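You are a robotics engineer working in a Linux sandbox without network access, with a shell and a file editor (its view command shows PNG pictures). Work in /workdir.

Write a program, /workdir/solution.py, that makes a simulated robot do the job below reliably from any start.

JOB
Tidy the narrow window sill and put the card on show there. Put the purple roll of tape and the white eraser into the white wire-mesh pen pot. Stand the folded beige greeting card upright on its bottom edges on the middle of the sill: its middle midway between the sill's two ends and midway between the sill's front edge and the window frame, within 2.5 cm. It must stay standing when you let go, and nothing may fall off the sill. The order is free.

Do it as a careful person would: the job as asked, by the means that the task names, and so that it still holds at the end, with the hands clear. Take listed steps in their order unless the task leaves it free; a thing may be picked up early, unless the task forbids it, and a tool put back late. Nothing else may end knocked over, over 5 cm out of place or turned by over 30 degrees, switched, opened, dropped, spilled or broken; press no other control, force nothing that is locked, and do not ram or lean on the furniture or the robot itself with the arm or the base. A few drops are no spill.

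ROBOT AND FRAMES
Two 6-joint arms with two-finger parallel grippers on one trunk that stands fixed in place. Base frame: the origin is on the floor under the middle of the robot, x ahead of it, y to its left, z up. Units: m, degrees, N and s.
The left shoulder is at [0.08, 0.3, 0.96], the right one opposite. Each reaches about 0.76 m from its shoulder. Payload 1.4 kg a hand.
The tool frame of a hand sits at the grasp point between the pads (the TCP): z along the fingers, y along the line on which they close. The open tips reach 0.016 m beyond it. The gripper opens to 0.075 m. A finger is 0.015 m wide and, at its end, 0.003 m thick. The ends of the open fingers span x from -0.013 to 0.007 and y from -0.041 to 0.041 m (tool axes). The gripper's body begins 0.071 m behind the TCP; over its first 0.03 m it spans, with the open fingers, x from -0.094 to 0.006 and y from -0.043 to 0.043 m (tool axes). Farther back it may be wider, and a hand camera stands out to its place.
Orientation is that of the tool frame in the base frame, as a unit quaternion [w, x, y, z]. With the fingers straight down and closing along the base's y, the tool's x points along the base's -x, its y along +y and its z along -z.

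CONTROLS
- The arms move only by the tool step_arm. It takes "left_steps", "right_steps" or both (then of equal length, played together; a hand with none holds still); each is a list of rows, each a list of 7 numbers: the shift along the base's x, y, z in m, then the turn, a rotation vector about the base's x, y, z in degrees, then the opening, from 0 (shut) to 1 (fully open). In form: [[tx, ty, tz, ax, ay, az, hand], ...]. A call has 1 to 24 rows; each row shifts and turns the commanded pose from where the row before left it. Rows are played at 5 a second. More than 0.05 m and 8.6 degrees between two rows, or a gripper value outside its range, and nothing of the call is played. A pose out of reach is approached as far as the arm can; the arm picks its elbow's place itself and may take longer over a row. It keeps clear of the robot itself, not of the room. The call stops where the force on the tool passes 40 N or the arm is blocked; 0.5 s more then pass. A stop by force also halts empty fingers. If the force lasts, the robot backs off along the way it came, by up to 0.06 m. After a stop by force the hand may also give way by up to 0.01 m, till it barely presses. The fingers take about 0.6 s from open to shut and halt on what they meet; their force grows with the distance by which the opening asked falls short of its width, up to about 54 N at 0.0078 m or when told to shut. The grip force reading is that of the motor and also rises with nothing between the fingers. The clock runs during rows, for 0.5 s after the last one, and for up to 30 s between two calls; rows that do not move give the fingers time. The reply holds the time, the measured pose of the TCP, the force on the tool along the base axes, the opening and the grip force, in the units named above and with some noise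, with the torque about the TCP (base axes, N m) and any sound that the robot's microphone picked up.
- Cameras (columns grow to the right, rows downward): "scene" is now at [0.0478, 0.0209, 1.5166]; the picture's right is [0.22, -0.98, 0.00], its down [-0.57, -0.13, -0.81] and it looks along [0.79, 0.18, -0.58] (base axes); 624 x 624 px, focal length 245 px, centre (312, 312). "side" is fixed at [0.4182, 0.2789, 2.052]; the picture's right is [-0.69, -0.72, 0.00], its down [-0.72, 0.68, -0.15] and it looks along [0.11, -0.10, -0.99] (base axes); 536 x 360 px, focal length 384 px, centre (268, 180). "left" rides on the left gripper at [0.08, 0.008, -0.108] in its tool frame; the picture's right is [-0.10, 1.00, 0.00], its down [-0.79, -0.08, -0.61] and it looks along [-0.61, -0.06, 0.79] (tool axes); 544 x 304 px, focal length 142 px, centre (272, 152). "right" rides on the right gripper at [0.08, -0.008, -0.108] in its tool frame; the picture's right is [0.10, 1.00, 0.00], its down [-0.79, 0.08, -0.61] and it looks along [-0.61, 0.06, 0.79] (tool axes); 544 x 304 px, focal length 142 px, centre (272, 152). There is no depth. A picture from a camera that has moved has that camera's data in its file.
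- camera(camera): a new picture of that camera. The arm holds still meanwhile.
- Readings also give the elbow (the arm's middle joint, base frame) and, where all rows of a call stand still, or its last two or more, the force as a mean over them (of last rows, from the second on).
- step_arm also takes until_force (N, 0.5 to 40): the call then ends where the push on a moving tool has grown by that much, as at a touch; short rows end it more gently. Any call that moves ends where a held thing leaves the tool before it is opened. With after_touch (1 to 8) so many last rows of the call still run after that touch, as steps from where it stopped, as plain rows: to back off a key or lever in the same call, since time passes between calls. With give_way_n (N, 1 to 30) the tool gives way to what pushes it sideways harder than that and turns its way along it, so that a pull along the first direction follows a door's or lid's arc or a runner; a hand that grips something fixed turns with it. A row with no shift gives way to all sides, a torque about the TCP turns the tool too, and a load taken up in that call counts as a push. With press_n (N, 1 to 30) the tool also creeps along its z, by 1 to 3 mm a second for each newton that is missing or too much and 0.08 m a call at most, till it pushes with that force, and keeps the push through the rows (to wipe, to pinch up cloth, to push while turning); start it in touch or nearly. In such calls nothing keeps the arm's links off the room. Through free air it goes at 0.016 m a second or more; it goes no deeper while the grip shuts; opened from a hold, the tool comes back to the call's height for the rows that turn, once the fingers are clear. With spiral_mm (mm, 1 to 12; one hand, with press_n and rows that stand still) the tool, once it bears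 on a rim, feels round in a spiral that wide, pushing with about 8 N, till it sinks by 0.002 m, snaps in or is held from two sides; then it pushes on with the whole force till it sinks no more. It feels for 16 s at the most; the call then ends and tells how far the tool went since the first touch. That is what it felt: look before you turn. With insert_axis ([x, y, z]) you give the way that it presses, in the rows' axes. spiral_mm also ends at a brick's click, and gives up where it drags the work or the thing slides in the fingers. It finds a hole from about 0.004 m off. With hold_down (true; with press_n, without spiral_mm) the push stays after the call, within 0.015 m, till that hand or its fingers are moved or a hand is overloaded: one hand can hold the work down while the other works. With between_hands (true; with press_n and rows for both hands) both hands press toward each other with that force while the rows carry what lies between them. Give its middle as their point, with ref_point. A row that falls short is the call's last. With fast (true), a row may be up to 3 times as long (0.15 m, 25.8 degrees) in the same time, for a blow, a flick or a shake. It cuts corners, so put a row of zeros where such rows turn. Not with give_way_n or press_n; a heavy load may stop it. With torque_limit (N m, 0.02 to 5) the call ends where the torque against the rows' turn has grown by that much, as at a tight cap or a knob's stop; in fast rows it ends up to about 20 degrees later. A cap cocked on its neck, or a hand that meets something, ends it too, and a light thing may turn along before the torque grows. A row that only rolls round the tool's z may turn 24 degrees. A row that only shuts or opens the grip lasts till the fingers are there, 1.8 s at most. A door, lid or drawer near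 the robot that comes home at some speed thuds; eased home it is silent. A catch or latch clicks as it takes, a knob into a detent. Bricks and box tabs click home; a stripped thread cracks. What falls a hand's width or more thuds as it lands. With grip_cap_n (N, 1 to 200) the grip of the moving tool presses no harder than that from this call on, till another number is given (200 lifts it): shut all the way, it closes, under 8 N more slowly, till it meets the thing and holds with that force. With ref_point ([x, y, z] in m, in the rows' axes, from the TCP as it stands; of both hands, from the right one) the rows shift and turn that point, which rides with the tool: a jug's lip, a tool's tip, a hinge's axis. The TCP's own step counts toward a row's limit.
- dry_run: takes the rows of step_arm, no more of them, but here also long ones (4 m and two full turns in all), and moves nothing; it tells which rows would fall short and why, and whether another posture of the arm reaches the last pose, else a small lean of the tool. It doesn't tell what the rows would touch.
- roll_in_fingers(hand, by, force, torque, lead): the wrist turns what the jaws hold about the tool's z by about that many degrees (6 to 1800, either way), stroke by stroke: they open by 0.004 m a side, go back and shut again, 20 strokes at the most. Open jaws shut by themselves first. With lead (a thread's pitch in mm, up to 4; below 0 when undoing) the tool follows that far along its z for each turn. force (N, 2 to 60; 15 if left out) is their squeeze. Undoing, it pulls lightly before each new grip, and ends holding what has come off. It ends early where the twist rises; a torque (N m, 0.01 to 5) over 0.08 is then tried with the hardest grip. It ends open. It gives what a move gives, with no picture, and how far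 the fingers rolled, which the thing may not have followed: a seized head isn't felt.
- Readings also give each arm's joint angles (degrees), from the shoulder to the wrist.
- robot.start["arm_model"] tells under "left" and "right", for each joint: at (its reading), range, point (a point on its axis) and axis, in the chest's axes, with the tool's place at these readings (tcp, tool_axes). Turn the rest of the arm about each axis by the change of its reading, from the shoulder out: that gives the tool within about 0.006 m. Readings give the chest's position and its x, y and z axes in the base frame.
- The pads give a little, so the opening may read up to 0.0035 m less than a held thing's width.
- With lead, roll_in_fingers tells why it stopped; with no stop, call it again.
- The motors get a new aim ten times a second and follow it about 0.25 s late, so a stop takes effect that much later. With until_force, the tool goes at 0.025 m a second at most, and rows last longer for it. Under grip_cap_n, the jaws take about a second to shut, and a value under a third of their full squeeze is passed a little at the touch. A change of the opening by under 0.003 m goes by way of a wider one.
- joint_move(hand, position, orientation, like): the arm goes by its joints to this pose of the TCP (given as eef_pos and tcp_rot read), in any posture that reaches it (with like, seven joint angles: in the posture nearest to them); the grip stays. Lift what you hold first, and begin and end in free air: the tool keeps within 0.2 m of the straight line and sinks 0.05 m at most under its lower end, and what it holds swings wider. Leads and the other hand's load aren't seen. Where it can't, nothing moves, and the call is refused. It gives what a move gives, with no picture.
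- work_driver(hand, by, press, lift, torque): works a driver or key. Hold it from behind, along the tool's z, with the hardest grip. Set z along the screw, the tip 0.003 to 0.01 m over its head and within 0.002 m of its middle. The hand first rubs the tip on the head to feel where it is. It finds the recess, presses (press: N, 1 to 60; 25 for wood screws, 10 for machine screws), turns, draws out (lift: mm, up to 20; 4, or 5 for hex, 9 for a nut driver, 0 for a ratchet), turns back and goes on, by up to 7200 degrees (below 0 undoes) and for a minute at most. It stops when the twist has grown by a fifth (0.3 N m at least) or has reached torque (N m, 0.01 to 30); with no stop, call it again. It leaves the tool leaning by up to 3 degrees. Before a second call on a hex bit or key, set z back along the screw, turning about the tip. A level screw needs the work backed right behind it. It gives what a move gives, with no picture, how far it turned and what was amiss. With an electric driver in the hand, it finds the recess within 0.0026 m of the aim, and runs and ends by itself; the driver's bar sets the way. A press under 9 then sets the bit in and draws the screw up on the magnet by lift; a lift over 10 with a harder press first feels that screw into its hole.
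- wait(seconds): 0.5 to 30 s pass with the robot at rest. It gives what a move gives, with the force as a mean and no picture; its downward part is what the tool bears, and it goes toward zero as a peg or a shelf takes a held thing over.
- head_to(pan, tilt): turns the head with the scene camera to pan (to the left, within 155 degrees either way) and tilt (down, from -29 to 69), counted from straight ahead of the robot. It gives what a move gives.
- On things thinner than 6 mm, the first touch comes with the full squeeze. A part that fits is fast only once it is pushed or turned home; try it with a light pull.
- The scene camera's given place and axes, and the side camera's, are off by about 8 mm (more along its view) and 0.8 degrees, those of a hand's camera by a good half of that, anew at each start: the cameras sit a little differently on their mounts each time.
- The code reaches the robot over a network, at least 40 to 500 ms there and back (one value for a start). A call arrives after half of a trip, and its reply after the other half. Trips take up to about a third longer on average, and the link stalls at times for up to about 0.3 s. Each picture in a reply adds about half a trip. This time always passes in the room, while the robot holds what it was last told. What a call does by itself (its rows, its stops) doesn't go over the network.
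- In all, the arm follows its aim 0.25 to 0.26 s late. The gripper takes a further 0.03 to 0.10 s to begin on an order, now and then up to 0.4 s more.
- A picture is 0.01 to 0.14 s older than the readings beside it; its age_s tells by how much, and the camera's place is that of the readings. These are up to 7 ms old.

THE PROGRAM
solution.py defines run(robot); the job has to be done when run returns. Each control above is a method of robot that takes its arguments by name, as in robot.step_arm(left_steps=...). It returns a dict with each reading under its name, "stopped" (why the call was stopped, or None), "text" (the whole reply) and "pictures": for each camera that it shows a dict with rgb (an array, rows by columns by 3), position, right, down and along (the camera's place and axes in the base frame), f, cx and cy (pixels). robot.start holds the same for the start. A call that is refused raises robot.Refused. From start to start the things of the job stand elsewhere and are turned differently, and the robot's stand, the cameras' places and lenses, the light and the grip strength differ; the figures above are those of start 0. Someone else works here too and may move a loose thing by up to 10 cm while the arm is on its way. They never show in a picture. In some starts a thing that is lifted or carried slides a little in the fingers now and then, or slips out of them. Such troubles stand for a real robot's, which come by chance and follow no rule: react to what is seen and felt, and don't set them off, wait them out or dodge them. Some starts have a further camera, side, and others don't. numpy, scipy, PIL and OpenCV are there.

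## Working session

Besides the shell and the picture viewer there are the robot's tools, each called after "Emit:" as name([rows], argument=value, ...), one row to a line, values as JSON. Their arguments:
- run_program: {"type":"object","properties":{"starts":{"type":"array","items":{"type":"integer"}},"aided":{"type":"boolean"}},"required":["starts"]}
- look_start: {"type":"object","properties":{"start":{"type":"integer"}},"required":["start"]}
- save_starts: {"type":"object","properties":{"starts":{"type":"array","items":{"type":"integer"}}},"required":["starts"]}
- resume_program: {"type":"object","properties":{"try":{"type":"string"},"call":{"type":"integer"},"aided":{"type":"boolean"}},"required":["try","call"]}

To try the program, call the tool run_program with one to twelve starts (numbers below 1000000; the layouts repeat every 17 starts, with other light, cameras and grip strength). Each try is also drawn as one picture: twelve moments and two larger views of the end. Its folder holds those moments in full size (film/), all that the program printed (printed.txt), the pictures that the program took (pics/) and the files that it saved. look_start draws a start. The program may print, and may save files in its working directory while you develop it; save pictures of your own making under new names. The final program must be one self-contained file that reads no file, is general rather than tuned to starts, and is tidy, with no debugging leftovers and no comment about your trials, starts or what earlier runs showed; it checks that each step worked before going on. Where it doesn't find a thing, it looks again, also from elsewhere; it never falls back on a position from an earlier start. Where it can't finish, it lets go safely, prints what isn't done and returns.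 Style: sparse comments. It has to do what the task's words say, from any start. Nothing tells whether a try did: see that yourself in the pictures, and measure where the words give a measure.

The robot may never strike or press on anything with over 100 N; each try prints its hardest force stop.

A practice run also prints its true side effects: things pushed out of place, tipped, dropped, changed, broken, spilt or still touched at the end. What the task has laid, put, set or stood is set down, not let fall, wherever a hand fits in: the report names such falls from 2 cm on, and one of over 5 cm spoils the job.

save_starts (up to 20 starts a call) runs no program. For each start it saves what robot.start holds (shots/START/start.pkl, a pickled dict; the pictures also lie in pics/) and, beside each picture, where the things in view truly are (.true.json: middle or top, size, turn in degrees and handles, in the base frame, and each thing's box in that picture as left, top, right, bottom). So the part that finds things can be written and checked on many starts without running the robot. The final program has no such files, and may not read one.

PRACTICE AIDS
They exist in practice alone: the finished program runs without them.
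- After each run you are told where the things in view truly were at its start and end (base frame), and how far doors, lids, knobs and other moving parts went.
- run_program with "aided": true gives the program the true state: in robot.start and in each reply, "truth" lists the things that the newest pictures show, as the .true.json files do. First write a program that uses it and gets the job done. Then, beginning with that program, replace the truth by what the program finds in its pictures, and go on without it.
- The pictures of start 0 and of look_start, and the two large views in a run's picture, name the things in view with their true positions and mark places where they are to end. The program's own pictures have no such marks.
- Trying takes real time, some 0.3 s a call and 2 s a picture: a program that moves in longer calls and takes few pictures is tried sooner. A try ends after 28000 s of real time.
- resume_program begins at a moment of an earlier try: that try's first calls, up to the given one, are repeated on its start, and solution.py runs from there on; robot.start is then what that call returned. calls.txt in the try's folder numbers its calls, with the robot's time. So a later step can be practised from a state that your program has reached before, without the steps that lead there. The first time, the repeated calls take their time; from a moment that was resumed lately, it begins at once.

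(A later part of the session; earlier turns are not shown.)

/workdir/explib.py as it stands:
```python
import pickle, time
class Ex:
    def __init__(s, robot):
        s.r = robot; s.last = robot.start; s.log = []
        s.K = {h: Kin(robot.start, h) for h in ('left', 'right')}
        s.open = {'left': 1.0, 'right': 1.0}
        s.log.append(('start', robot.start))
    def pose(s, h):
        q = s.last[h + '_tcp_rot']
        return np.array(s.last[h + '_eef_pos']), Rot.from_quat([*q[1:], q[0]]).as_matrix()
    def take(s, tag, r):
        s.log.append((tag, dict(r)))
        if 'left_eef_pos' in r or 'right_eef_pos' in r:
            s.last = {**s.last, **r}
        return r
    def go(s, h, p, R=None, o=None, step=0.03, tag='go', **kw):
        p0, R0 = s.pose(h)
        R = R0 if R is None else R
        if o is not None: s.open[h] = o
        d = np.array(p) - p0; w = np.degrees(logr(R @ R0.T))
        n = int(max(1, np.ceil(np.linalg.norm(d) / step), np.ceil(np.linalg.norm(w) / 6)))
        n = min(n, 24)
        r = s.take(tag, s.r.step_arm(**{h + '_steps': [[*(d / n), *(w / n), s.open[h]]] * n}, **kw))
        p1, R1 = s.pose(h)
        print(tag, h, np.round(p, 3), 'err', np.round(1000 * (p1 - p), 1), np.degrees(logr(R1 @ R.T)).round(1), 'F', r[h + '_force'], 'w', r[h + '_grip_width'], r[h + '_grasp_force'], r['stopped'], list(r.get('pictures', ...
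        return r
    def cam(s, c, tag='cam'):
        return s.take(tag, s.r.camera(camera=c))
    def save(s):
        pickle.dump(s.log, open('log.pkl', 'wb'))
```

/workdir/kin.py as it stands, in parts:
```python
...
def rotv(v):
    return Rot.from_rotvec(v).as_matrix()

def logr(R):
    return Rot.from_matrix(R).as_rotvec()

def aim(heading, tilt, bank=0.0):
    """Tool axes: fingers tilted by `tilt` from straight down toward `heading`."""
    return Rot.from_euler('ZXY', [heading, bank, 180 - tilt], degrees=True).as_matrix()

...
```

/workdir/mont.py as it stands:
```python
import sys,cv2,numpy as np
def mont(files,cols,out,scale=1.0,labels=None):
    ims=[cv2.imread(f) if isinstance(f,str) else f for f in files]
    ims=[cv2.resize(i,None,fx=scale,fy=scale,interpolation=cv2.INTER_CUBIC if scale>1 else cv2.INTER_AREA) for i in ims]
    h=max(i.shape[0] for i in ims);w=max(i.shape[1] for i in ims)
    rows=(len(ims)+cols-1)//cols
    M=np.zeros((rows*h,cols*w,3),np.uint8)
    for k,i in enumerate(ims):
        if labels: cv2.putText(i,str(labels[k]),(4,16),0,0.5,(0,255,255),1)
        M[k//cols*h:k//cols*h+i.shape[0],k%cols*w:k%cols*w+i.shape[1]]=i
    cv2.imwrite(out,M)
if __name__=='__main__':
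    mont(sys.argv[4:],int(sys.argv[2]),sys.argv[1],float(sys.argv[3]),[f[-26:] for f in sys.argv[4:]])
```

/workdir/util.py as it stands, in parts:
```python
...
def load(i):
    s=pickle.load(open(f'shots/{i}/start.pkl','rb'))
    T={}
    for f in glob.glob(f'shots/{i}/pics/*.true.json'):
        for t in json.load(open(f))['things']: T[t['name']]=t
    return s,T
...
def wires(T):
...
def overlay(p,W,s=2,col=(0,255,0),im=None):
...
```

View /workdir/v/a.png

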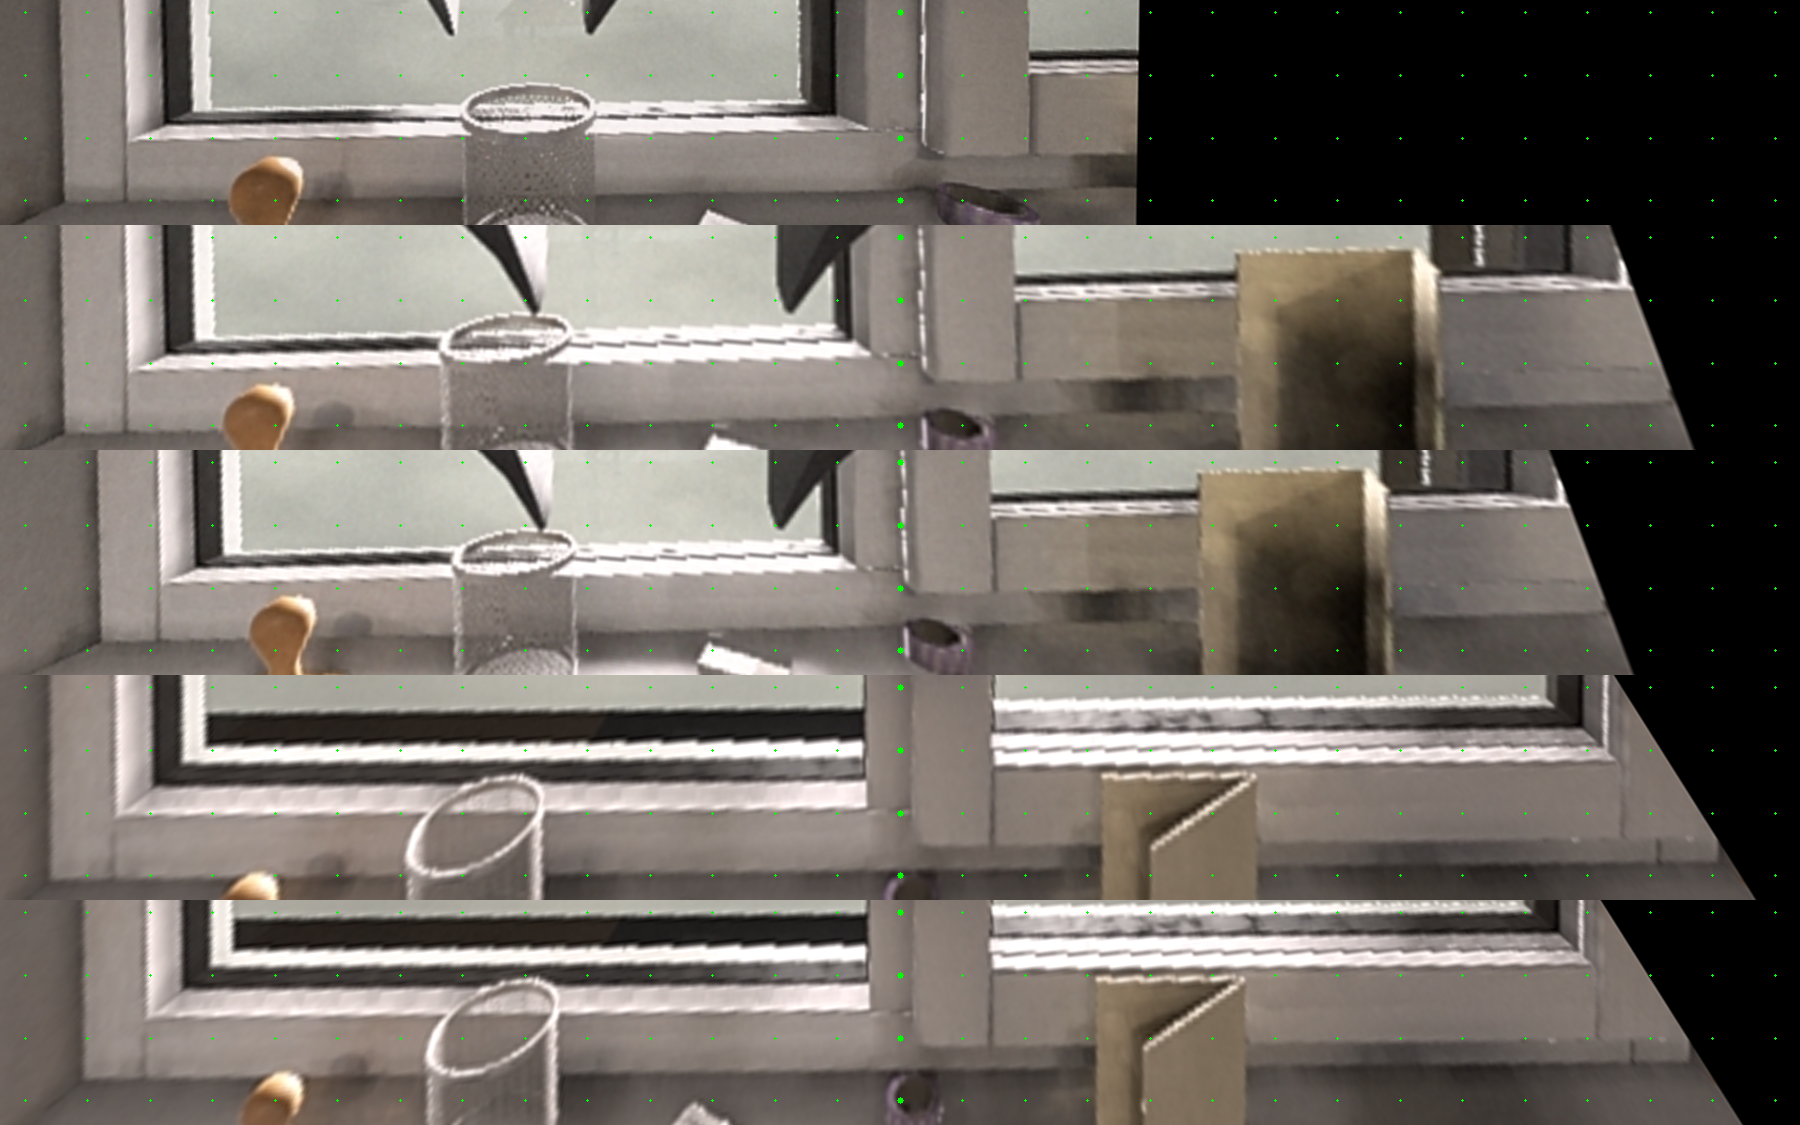

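```bash
cd /workdir; sed -i 's/^        print(tag, h/        if s.verbose: print(tag, h/; s/^class Ex:/class Ex:\n    verbose = True/' explib.py; cat > e3.py <<'E'
def run(robot):
    E = Ex(robot); E.verbose = False
    try:
        E.go('left', (.25, .42, .84), aim(20, 0))
        E.go('right', (.25, -.42, .84), aim(-20, 0))
        E.take('head', robot.head_to(pan=0, tilt=40))
        r = E.cam('scene', 'scene')
        T = {t['name']: t for t in r['truth']}
        x0, y0, _ = T['window sill']['top']
        pot, er, tp, cd = [np.array(T[n]['centre']) for n in ('pen pot', 'eraser', 'washi tape roll', 'greeting card')]
        E.go('left', (.32, .32, 1.05), aim(0, 30))
        E.go('left', (x0 - .13, y0 + .25, 1.10), aim(0, 30))
        E.cam('left', 'survey')
        E.go('left', (pot[0] - .03, pot[1], 1.11), aim(np.degrees(np.arctan2(pot[1] - .3, .5)), 55))
        E.cam('left', 'pot')
        E.go('left', (x0 - .08, er[1], 1.10), aim(0, 40))
        E.go('left', (min(er[0] - .03, x0), er[1], 1.02), aim(0, 42))
        E.cam('left', 'eraser')
        E.go('left', (x0 - .07, max(tp[1], 0), 1.06), aim(-20, 45))
        E.go('left', (min(tp[0] - .03, x0 - .01), max(tp[1], 0), 1.015), aim(-20, 48))
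        E.cam('left', 'tape')
        u = np.array([-np.sin(np.radians(32)), np.cos(np.radians(32)), 0])
        edge = np.array([cd[0] - .028, cd[1] + .0365, 1.06])
        if cd[1] > -.2:
            E.go('left', edge + u * .12, aim(-50, 60), o=.6)
            E.go('left', edge + u * .06, aim(-58, 70))
            E.cam('left', 'card')
        else:
            E.go('left', (.35, .3, 1.08), aim(0, 40))
            E.go('right', (.32, -.32, 1.05), aim(0, 30))
            E.go('right', edge + u * .12 + [0, 0, .02], aim(-50, 55), o=.6)
            E.cam('right', 'card')
            E.go('right', edge + u * .06, aim(-58, 65))
            E.cam('right', 'card')
    finally:
        E.save()
E
cat kin.py explib.py e3.py > solution.py
```

```text
(no output)
```

Emit:
run_program(starts=[2,4,6,0,3,5,8,14,10,11,12,15], aided=true)

```text
start 2: the program ran to its end; ended at 28 s after 21 calls; force stops 0; side effects: none; picture: runs/004_start2/film.png
truly, at the start (base frame, m): washi tape roll middle [0.574, 0.05, 0.96], turned -12.0 degrees; pen pot middle [0.559, 0.389, 0.999], turned 174.0 degrees; eraser middle [0.579, 0.135, 0.956], turned -18.0 degrees; greeting card middle [0.562, -0.241, 1.024], turned 90.0 degrees; window sill top [0.55, 0.05, 0.95], turned -90.0 degrees; rubber stamp middle [0.55, 0.501, 0.989], turned 90.0 degrees
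truly, at the end (base frame, m): washi tape roll middle [0.574, 0.05, 0.96], turned -12.0 degrees; pen pot middle [0.559, 0.389, 0.999], turned 174.0 degrees; eraser middle [0.594, 0.218, 0.956], turned -18.0 degrees; greeting card middle [0.562, -0.241, 1.024], turned 90.0 degrees; window sill top [0.55, 0.05, 0.95], turned -90.0 degrees; rubber stamp middle [0.55, 0.501, 0.989], turned 90.0 degrees; window handle middle [0.579, 0.006, 1.347], turned to 0.0 degrees (shut 0.0, open 90.0)
truly, parts that move: window handle turns from 0 (shut) to 90 (open) degrees: 0 at the start, 0 to 0 on the way, 0 at the end

start 4: the program ran to its end; ended at 31 s after 21 calls; force stops 0; side effects: none; picture: runs/004_start4/film.png
truly, at the start (base frame, m): washi tape roll middle [0.498, -0.022, 0.96], turned -74.0 degrees; pen pot middle [0.484, 0.235, 0.999], turned -176.0 degrees; eraser middle [0.51, 0.074, 0.956], turned -173.0 degrees; greeting card middle [0.521, -0.26, 1.024], turned 90.0 degrees; window sill top [0.5, 0.0, 0.95], turned -90.0 degrees; rubber stamp middle [0.5, 0.36, 0.989], turned 90.0 degrees
truly, at the end (base frame, m): washi tape roll middle [0.498, -0.022, 0.96], turned -74.0 degrees; pen pot middle [0.484, 0.235, 0.999], turned -176.0 degrees; eraser middle [0.51, 0.074, 0.956], turned -173.0 degrees; greeting card middle [0.521, -0.26, 1.024], turned 90.0 degrees; window sill top [0.5, 0.0, 0.95], turned -90.0 degrees; rubber stamp middle [0.5, 0.36, 0.989], turned 90.0 degrees; window handle middle [0.529, -0.044, 1.347], turned to 0.0 degrees (shut 0.0, open 90.0)
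truly, parts that move: window handle turns from 0 (shut) to 90 (open) degrees: 0 at the start, 0 to 0 on the way, 0 at the end

start 6: the program ran to its end; ended at 28 s after 18 calls; force stops 0; side effects: none; picture: runs/004_start6/film.png
truly, at the start (base frame, m): washi tape roll middle [0.614, 0.164, 0.96], turned 105.0 degrees; pen pot middle [0.594, 0.352, 0.999], turned 137.0 degrees; eraser middle [0.533, 0.249, 0.956], turned -176.0 degrees; greeting card middle [0.568, -0.159, 1.024], turned 90.0 degrees; window sill top [0.55, 0.0, 0.95], turned -90.0 degrees; rubber stamp middle [0.55, 0.544, 0.989], turned 90.0 degrees
truly, at the end (base frame, m): washi tape roll middle [0.614, 0.164, 0.96], turned 105.0 degrees; pen pot middle [0.594, 0.352, 0.999], turned 137.0 degrees; eraser middle [0.533, 0.249, 0.956], turned -176.0 degrees; greeting card middle [0.568, -0.159, 1.024], turned 90.0 degrees; window sill top [0.55, 0.0, 0.95], turned -90.0 degrees; window handle middle [0.579, -0.044, 1.347], turned to 0.0 degrees (shut 0.0, open 90.0)
truly, parts that move: window handle turns from 0 (shut) to 90 (open) degrees: 0 at the start, 0 to 0 on the way, 0 at the end

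start 0: the program ran to its end; ended at 24 s after 18 calls; force stops 0; side effects: none; picture: runs/004_start0/film.png
truly, at the start (base frame, m): washi tape roll middle [0.638, 0.103, 0.96], turned 34.0 degrees; pen pot middle [0.58, 0.496, 0.999], turned 178.0 degrees; eraser middle [0.648, 0.334, 0.956], turned -178.0 degrees; greeting card middle [0.628, -0.104, 1.024], turned 90.0 degrees; window sill top [0.6, 0.05, 0.95], turned -90.0 degrees; rubber stamp middle [0.6, 0.629, 0.989], turned 90.0 degrees
truly, at the end (base frame, m): washi tape roll middle [0.638, 0.103, 0.96], turned 34.0 degrees; pen pot middle [0.58, 0.496, 0.999], turned 178.0 degrees; eraser middle [0.648, 0.334, 0.956], turned -178.0 degrees; greeting card middle [0.628, -0.104, 1.024], turned 90.0 degrees; window sill top [0.6, 0.05, 0.95], turned -90.0 degrees; window handle middle [0.629, 0.006, 1.347], turned to 0.0 degrees (shut 0.0, open 90.0)
truly, parts that move: window handle turns from 0 (shut) to 90 (open) degrees: 0 at the start, 0 to 0 on the way, 0 at the end

start 3: the program ran to its end; ended at 23 s after 18 calls; force stops 0; side effects: none; picture: runs/004_start3/film.png
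truly, at the start (base frame, m): washi tape roll middle [0.559, 0.003, 0.96], turned -5.0 degrees; pen pot middle [0.591, 0.338, 0.999], turned -22.0 degrees; eraser middle [0.594, 0.217, 0.956], turned 139.0 degrees; greeting card middle [0.567, -0.171, 1.024], turned 90.0 degrees; window sill top [0.55, 0.05, 0.95], turned -90.0 degrees; rubber stamp middle [0.55, 0.509, 0.989], turned 90.0 degrees
truly, at the end (base frame, m): washi tape roll middle [0.559, 0.003, 0.96], turned -5.0 degrees; pen pot middle [0.591, 0.338, 0.999], turned -22.0 degrees; eraser middle [0.594, 0.217, 0.956], turned 139.0 degrees; greeting card middle [0.567, -0.171, 1.024], turned 90.0 degrees; window sill top [0.55, 0.05, 0.95], turned -90.0 degrees; window handle middle [0.579, 0.006, 1.347], turned to 0.0 degrees (shut 0.0, open 90.0)
truly, parts that move: window handle turns from 0 (shut) to 90 (open) degrees: 0 at the start, 0 to 0 on the way, 0 at the end

start 5: the program ran to its end; ended at 24 s after 18 calls; force stops 0; side effects: none; picture: runs/004_start5/film.png
truly, at the start (base frame, m): washi tape roll middle [0.542, 0.166, 0.96], turned -50.0 degrees; pen pot middle [0.563, 0.511, 0.999], turned -165.0 degrees; eraser middle [0.607, 0.306, 0.956], turned 124.0 degrees; greeting card middle [0.532, 0.022, 1.024], turned 90.0 degrees; window sill top [0.55, 0.1, 0.95], turned -90.0 degrees; rubber stamp middle [0.55, 0.661, 0.989], turned 90.0 degrees
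truly, at the end (base frame, m): washi tape roll middle [0.542, 0.166, 0.96], turned -50.0 degrees; pen pot middle [0.563, 0.511, 0.999], turned -165.0 degrees; eraser middle [0.607, 0.306, 0.956], turned 124.0 degrees; greeting card middle [0.532, 0.022, 1.024], turned 90.0 degrees; window sill top [0.55, 0.1, 0.95], turned -90.0 degrees; window handle middle [0.579, 0.056, 1.347], turned to 0.0 degrees (shut 0.0, open 90.0)
truly, parts that move: window handle turns from 0 (shut) to 90 (open) degrees: 0 at the start, 0 to 0 on the way, 0 at the end

start 8: the program ran to its end; ended at 23 s after 18 calls; force stops 0; side effects: none; picture: runs/004_start8/film.png
truly, at the start (base frame, m): washi tape roll middle [0.571, 0.18, 0.96], turned 81.0 degrees; pen pot middle [0.626, 0.535, 0.999], turned -33.0 degrees; eraser middle [0.607, 0.261, 0.956], turned -66.0 degrees; greeting card middle [0.59, -0.134, 1.024], turned 90.0 degrees; window sill top [0.6, 0.1, 0.95], turned -90.0 degrees; rubber stamp middle [0.6, 0.691, 0.989], turned 90.0 degrees
truly, at the end (base frame, m): washi tape roll middle [0.571, 0.18, 0.96], turned 81.0 degrees; pen pot middle [0.626, 0.535, 0.999], turned -33.0 degrees; eraser middle [0.607, 0.261, 0.956], turned -66.0 degrees; greeting card middle [0.59, -0.134, 1.024], turned 90.0 degrees; window sill top [0.6, 0.1, 0.95], turned -90.0 degrees; window handle middle [0.629, 0.056, 1.347], turned to 0.0 degrees (shut 0.0, open 90.0)
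truly, parts that move: window handle turns from 0 (shut) to 90 (open) degrees: 0 at the start, 0 to 0 on the way, 0 at the end

start 14: the program ran to its end; ended at 33 s after 21 calls; force stops 0; side effects: none; picture: runs/004_start14/film.png
truly, at the start (base frame, m): washi tape roll middle [0.582, -0.123, 0.96], turned -23.0 degrees; pen pot middle [0.562, 0.223, 0.999], turned -64.0 degrees; eraser middle [0.557, 0.038, 0.956], turned 115.0 degrees; greeting card middle [0.519, -0.473, 1.024], turned 90.0 degrees; window sill top [0.55, 0.0, 0.95], turned -90.0 degrees; rubber stamp middle [0.55, 0.343, 0.989], turned 90.0 degrees
truly, at the end (base frame, m): washi tape roll middle [0.582, -0.123, 0.96], turned -23.0 degrees; pen pot middle [0.545, 0.158, 0.999], turned -65.0 degrees; eraser middle [0.557, 0.038, 0.956], turned 115.0 degrees; greeting card middle [0.519, -0.473, 1.024], turned 90.0 degrees; window sill top [0.55, 0.0, 0.95], turned -90.0 degrees; rubber stamp middle [0.55, 0.343, 0.989], turned 90.0 degrees
truly, parts that move: window handle turns from 0 (shut) to 90 (open) degrees: 0 at the start, 0 to 0 on the way, 0 at the end

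start 10: the program ran to its end; ended at 23 s after 18 calls; force stops 0; side effects: none; picture: runs/004_start10/film.png
truly, at the start (base frame, m): washi tape roll middle [0.498, 0.217, 0.96], turned -152.0 degrees; pen pot middle [0.497, 0.529, 0.999], turned -153.0 degrees; eraser middle [0.478, 0.43, 0.956], turned -119.0 degrees; greeting card middle [0.468, -0.108, 1.024], turned 90.0 degrees; window sill top [0.5, 0.1, 0.95], turned -90.0 degrees
truly, at the end (base frame, m): washi tape roll middle [0.498, 0.217, 0.96], turned -152.0 degrees; pen pot middle [0.497, 0.529, 0.999], turned -153.0 degrees; eraser middle [0.478, 0.43, 0.956], turned -119.0 degrees; greeting card middle [0.468, -0.108, 1.024], turned 90.0 degrees; window sill top [0.5, 0.1, 0.95], turned -90.0 degrees; window handle middle [0.529, 0.056, 1.347], turned to 0.0 degrees (shut 0.0, open 90.0)
truly, parts that move: window handle turns from 0 (shut) to 90 (open) degrees: 0 at the start, 0 to 0 on the way, 0 at the end

start 11: the program ran to its end; ended at 24 s after 18 calls; force stops 0; side effects: none; picture: runs/004_start11/film.png
truly, at the start (base frame, m): washi tape roll middle [0.659, 0.058, 0.96], turned 74.0 degrees; pen pot middle [0.625, 0.383, 0.999], turned 80.0 degrees; eraser middle [0.579, 0.185, 0.956], turned -165.0 degrees; greeting card middle [0.572, -0.074, 1.024], turned 90.0 degrees; window sill top [0.6, 0.05, 0.95], turned -90.0 degrees; rubber stamp middle [0.6, 0.505, 0.989], turned 90.0 degrees
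truly, at the end (base frame, m): washi tape roll middle [0.659, 0.058, 0.96], turned 74.0 degrees; pen pot middle [0.625, 0.383, 0.999], turned 80.0 degrees; eraser middle [0.579, 0.185, 0.956], turned -165.0 degrees; greeting card middle [0.572, -0.074, 1.024], turned 90.0 degrees; window sill top [0.6, 0.05, 0.95], turned -90.0 degrees; window handle middle [0.629, 0.006, 1.347], turned to 0.0 degrees (shut 0.0, open 90.0)
truly, parts that move: window handle turns from 0 (shut) to 90 (open) degrees: 0 at the start, 0 to 0 on the way, 0 at the end

start 12: the program ran to its end; ended at 22 s after 18 calls; force stops 0; side effects: none; picture: runs/004_start12/film.png
truly, at the start (base frame, m): washi tape roll middle [0.52, 0.108, 0.96], turned -155.0 degrees; pen pot middle [0.576, 0.35, 0.999], turned -127.0 degrees; eraser middle [0.536, 0.243, 0.956], turned -118.0 degrees; greeting card middle [0.571, -0.141, 1.024], turned 90.0 degrees; window sill top [0.55, 0.0, 0.95], turned -90.0 degrees; rubber stamp middle [0.55, 0.542, 0.989], turned 90.0 degrees
truly, at the end (base frame, m): washi tape roll middle [0.52, 0.108, 0.96], turned -155.0 degrees; pen pot middle [0.576, 0.35, 0.999], turned -127.0 degrees; eraser middle [0.536, 0.243, 0.956], turned -118.0 degrees; greeting card middle [0.571, -0.141, 1.024], turned 90.0 degrees; window sill top [0.55, 0.0, 0.95], turned -90.0 degrees; window handle middle [0.579, -0.044, 1.347], turned to 0.0 degrees (shut 0.0, open 90.0)
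truly, parts that move: window handle turns from 0 (shut) to 90 (open) degrees: 0 at the start, 0 to 0 on the way, 0 at the end

start 15: the program ran to its end; ended at 20 s after 18 calls; force stops 0; side effects: none; picture: runs/004_start15/film.png
truly, at the start (base frame, m): washi tape roll middle [0.606, 0.146, 0.96], turned -79.0 degrees; pen pot middle [0.529, 0.435, 0.999], turned -35.0 degrees; eraser middle [0.503, 0.221, 0.956], turned -94.0 degrees; greeting card middle [0.566, -0.14, 1.024], turned 90.0 degrees; window sill top [0.55, 0.0, 0.95], turned -90.0 degrees; rubber stamp middle [0.55, 0.535, 0.989], turned 90.0 degrees
truly, at the end (base frame, m): washi tape roll middle [0.606, 0.146, 0.96], turned -79.0 degrees; pen pot middle [0.529, 0.435, 0.999], turned -35.0 degrees; eraser middle [0.503, 0.221, 0.956], turned -94.0 degrees; greeting card middle [0.566, -0.14, 1.024], turned 90.0 degrees; window sill top [0.55, 0.0, 0.95], turned -90.0 degrees; window handle middle [0.579, -0.044, 1.347], turned to 0.0 degrees (shut 0.0, open 90.0)
truly, parts that move: window handle turns from 0 (shut) to 90 (open) degrees: 0 at the start, 0 to 0 on the way, 0 at the end
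```

```bash
ls /workdir/runs
```

```text
002_start1
003_start1
004_start0
004_start10
004_start11
004_start12
004_start14
004_start15
004_start2
004_start3
004_start4
004_start5
004_start6
004_start8
```

```bash
cd /workdir; cat >> util.py <<'E'
def views(run):
    L=pickle.load(open(f'runs/{run}/log.pkl','rb'))
    T={t['name']:t for t in L[0][1].get('truth',[])};last=dict(L[0][1]);out=[]
    for tag,r in L[1:]:
        T={**T,**{t['name']:t for t in r.get('truth',[])}}
        if 'left_eef_pos' in r: last={**last,**r}
        for c,p in r.get('pictures',{}).items(): out.append(dict(tag=tag,cam=c,p=p,T=T,r=last,run=run))
    return out
E
python3 -c "
from util import *
ims=[]
for s in (2,4,6,0,8,15):
    for v in views(f'004_start{s}'):
        if v['tag'] in('survey','eraser','pot'):
            W=wires(v['T']);W=[w for w in W if len(w)!=5]
            ims.append(overlay(v['p'],W,1.15)[::-1,::-1].copy())
mont(ims,3,'v/a.png')
"
```

```text
(no output)
```

View /workdir/v/a.png

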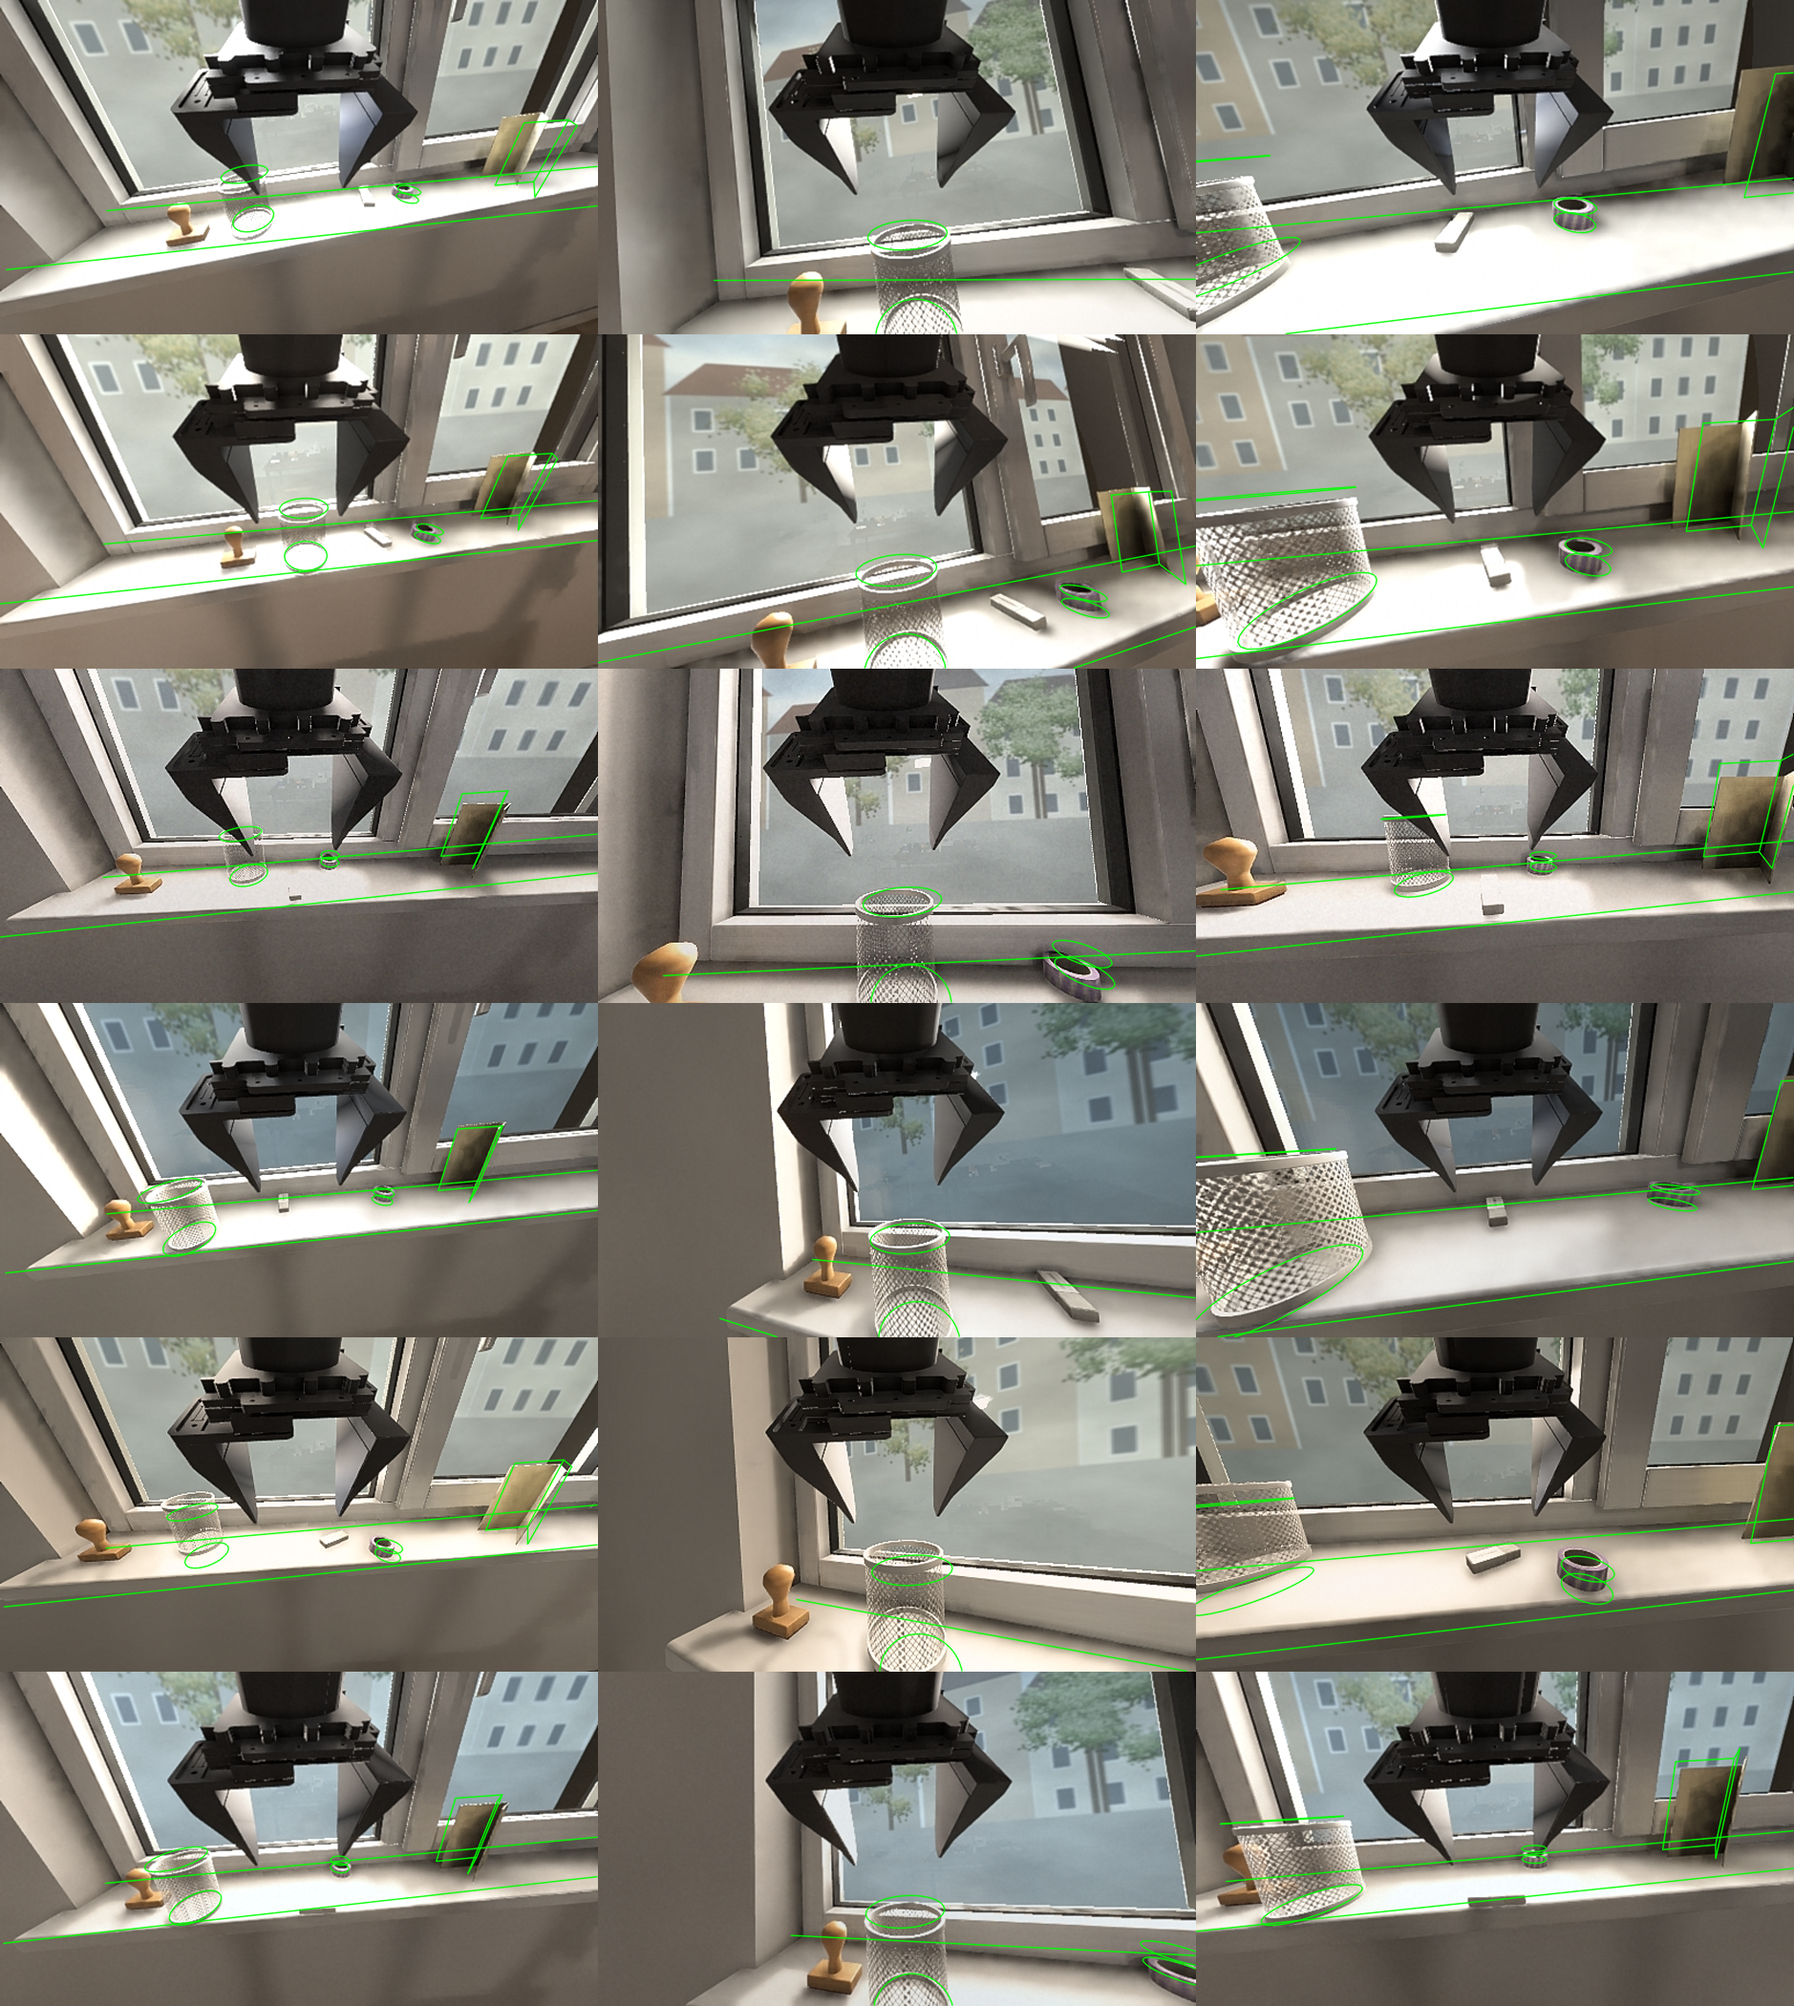

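```bash
cd /workdir; python3 -c "
from util import *
a=[v for v in views('004_start8') if v['tag']=='eraser'][0]['p']['rgb'][::-1,::-1,::-1]
b=[v for v in views('004_start12') if v['tag']=='tape'][0]['p']['rgb'][::-1,::-1,::-1]
c=[v for v in views('004_start12') if v['tag']=='scene'][0]['p']['rgb'][150:400,40:584,::-1]
mont([a[60:],b[60:],c],1,'v/a.png',2.6)
"
```

```text
(no output)
```

View /workdir/v/a.png

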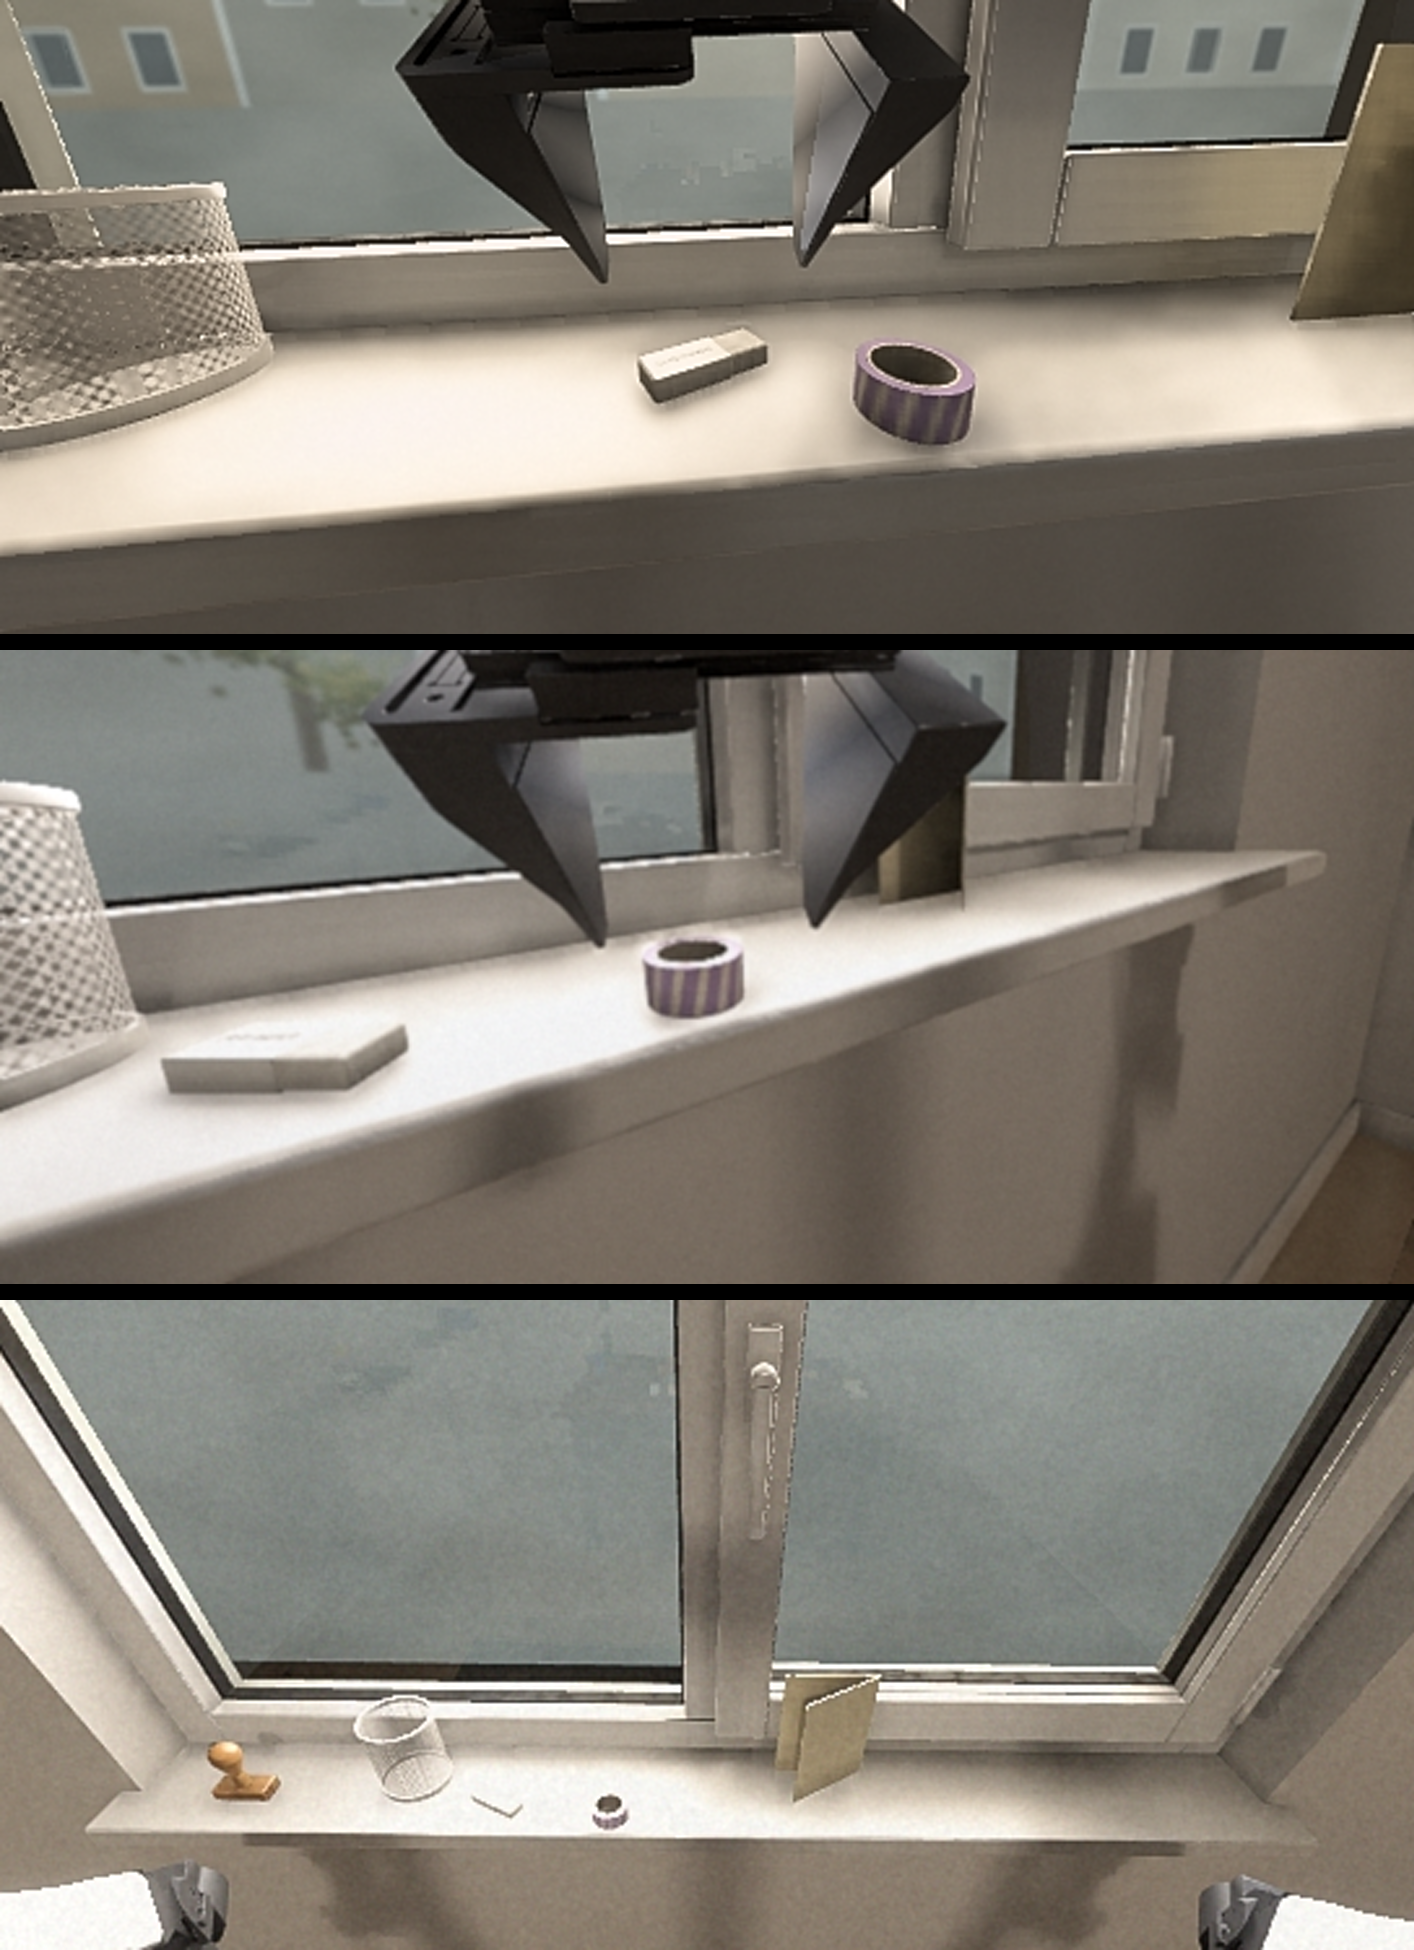

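```bash
cd /workdir; cat > vis0.py <<'E'
import numpy as np, cv2
from kin import *

class View:
    def __init__(s, pic, hand=False):
        s.rgb = pic['rgb']; s.f = pic['f']; s.c = np.array([pic['cx'], pic['cy']]) - 0.5
        s.p = np.array(pic['position'], float)
        s.R = Rot.from_matrix(np.c_[pic['right'], pic['down'], pic['along']]).as_matrix()
        s.h, s.w = s.rgb.shape[:2]
        g = s.rgb.astype(np.float32).mean(2)
        s.lum = np.log(g + 25)
        b = cv2.GaussianBlur(s.lum, (0, 0), 0.7)
        s.gx = cv2.Sobel(b, -1, 1, 0, ksize=3) / 8; s.gy = cv2.Sobel(b, -1, 0, 1, ksize=3) / 8
        s.free = np.ones((s.h, s.w), np.uint8)
        if hand:
            cv2.fillPoly(s.free, [np.array([[222,120],[322,120],[392,205],[350,304],[194,304],[152,205]])], 0)
    def px(s, P, p=None, R=None):
        d = (P - (s.p if p is None else p)) @ (s.R if R is None else R)
        return s.c + s.f * d[..., :2] / np.maximum(d[..., 2:], 1e-3)
    def ray(s, uv):
        uv = np.asarray(uv, float)
        return np.concatenate([(uv - s.c) / s.f, np.ones(uv.shape[:-1] + (1,))], -1) @ s.R.T
    def pic(s):
        return dict(rgb=s.rgb, position=s.p, right=s.R[:, 0], down=s.R[:, 1], along=s.R[:, 2], f=s.f, cx=s.c[0] + .5, cy=s.c[1] + .5)

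def sample(img, uv):
    m = uv.reshape(-1, 2).astype(np.float32)
    n = len(m); k = -n % 256
    m = np.r_[m, np.zeros((k, 2), np.float32)].reshape(-1, 256, 2)
    out = cv2.remap(img, m, None, cv2.INTER_LINEAR, borderMode=cv2.BORDER_CONSTANT)
    return out.reshape((n + k,) + img.shape[2:])[:n].reshape(uv.shape[:-1] + img.shape[2:])

def square_up(v, span=8):
    g = np.clip((v.lum - 3.2) * 105, 0, 255).astype(np.uint8)
    S = cv2.createLineSegmentDetector(0, 1.0, 0.6, 0.8).detect(cv2.GaussianBlur(g, (0, 0), .7))[0].reshape(-1, 2, 2)
    L = np.linalg.norm(S[:, 0] - S[:, 1], axis=1)
    ok = (L > 16) & (sample(v.free, S.mean(1)) > 0)
    S, L = S[ok], L[ok]
    a, b = v.ray(S[:, 0]), v.ray(S[:, 1])
    a /= np.linalg.norm(a, axis=1)[:, None]; b /= np.linalg.norm(b, axis=1)[:, None]
    n = np.cross(a, b); n /= np.linalg.norm(n, axis=1)[:, None]
    sig = 0.002 + 0.25 / L
    t = np.radians(np.arange(-span, span + .1, span / 6))
    G = np.stack(np.meshgrid(t, t, t), -1).reshape(-1, 3)
    e = np.abs(np.einsum('gij,nj->gni', rotv(G), n))[..., 1:].min(2)
    sc = (L * np.exp(-0.5 * (e / (sig + t[1] - t[0])) ** 2)).sum(1) * np.exp(-0.02 * (np.linalg.norm(G, axis=1) / t[-1] * 2) ** 2)
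    D = rotv(G[sc.argmax()])
    for k in (3, 3, 2, 2, 1, 1, 1):
        m = n @ D.T
        i = 1 + np.abs(m[:, 1:]).argmin(1)
        r = m[np.arange(len(m)), i]
        J = np.cross(m, np.eye(3)[i])
        w = 1 / sig ** 2 / (1 + (r / (k * sig)) ** 2) ** 2
        H = J.T * w @ J + np.eye(3) / np.radians(span / 2) ** 2
        D = rotv(-np.linalg.solve(H, J.T * w @ r + logr(D) / np.radians(span / 2) ** 2)) @ D
    v.R = D @ v.R
    return np.degrees(logr(D)), np.degrees(np.sqrt(np.diag(np.linalg.inv(H))))
E
python3 -c "
from util import *;from vis0 import *
import time
ims=[]
for s in (2,6,8,15):
    for v in views(f'004_start{s}'):
        V=View(v['p'],v['cam']!='scene');t=time.time()
        d,sg=square_up(V,8 if v['cam']!='scene' else 3);print(s,v['tag'],d.round(2),sg.round(2),round(time.time()-t,2))
        if v['tag'] in('survey','eraser','card'):
            W=wires(v['T']);W=[w for w in W if len(w)!=5]
            ims.append(overlay(V.pic(),W,1)[::-1,::-1].copy())
mont(ims[:2]+ims[3:],3,'v/a.png')
"
```

```text
2 scene [-0.32 -0.16  0.36] [0.06 0.09 0.08] 0.2
2 survey [ 2.07 -0.4  -3.91] [0.09 0.09 0.14] 0.05
2 pot [ 3.36  0.4  -2.76] [0.08 0.06 0.28] 0.05
2 eraser [ 3.08 -0.13 -3.66] [0.08 0.13 0.15] 0.05
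2 tape [ 3.3  -1.32 -3.24] [0.11 0.09 0.17] 0.05
2 card [ 3.29 -5.43 -4.71] [0.07 0.13 0.18] 0.05
2 card [ 3.26 -5.75 -4.39] [0.07 0.11 0.2 ] 0.05
6 scene [-0.01 -0.22 -0.46] [0.05 0.09 0.08] 0.14
6 survey [-2.5  -0.64  2.11] [0.11 0.11 0.24] 0.05
6 pot [-2.93 -0.87  0.98] [0.08 0.07 0.26] 0.06
6 eraser [-2.75 -0.58  1.39] [0.09 0.09 0.29] 0.06
6 tape [-2.62  0.37  0.79] [0.13 0.09 0.19] 0.06
6 card [-1.24  2.16  0.06] [0.08 0.14 0.25] 0.07
8 scene [-0.15 -0.14 -0.17] [0.05 0.09 0.07] 0.14
8 survey [-2.42  2.72  0.17] [0.09 0.09 0.16] 0.05
8 pot [-3.06  2.21 -0.38] [0.11 0.13 0.3 ] 0.05
8 eraser [-1.54  3.16 -0.18] [0.07 0.11 0.18] 0.05
8 tape [-0.89  3.46 -0.22] [0.11 0.09 0.19] 0.04
8 card [ 1.06  3.69 -0.7 ] [0.09 0.11 0.21] 0.06
15 scene [-0.73  0.82 -0.29] [0.06 0.11 0.07] 0.13
15 survey [-0.67 -0.71  1.37] [0.1  0.11 0.2 ] 0.06
15 pot [-1.05 -0.81  1.18] [0.1  0.11 0.34] 0.06
15 eraser [-0.73 -0.56  1.02] [0.09 0.1  0.25] 0.06
15 tape [-0.65 -0.38  1.17] [0.1  0.09 0.15] 0.05
15 card [-0.14  0.45  1.23] [0.07 0.12 0.19] 0.07
```

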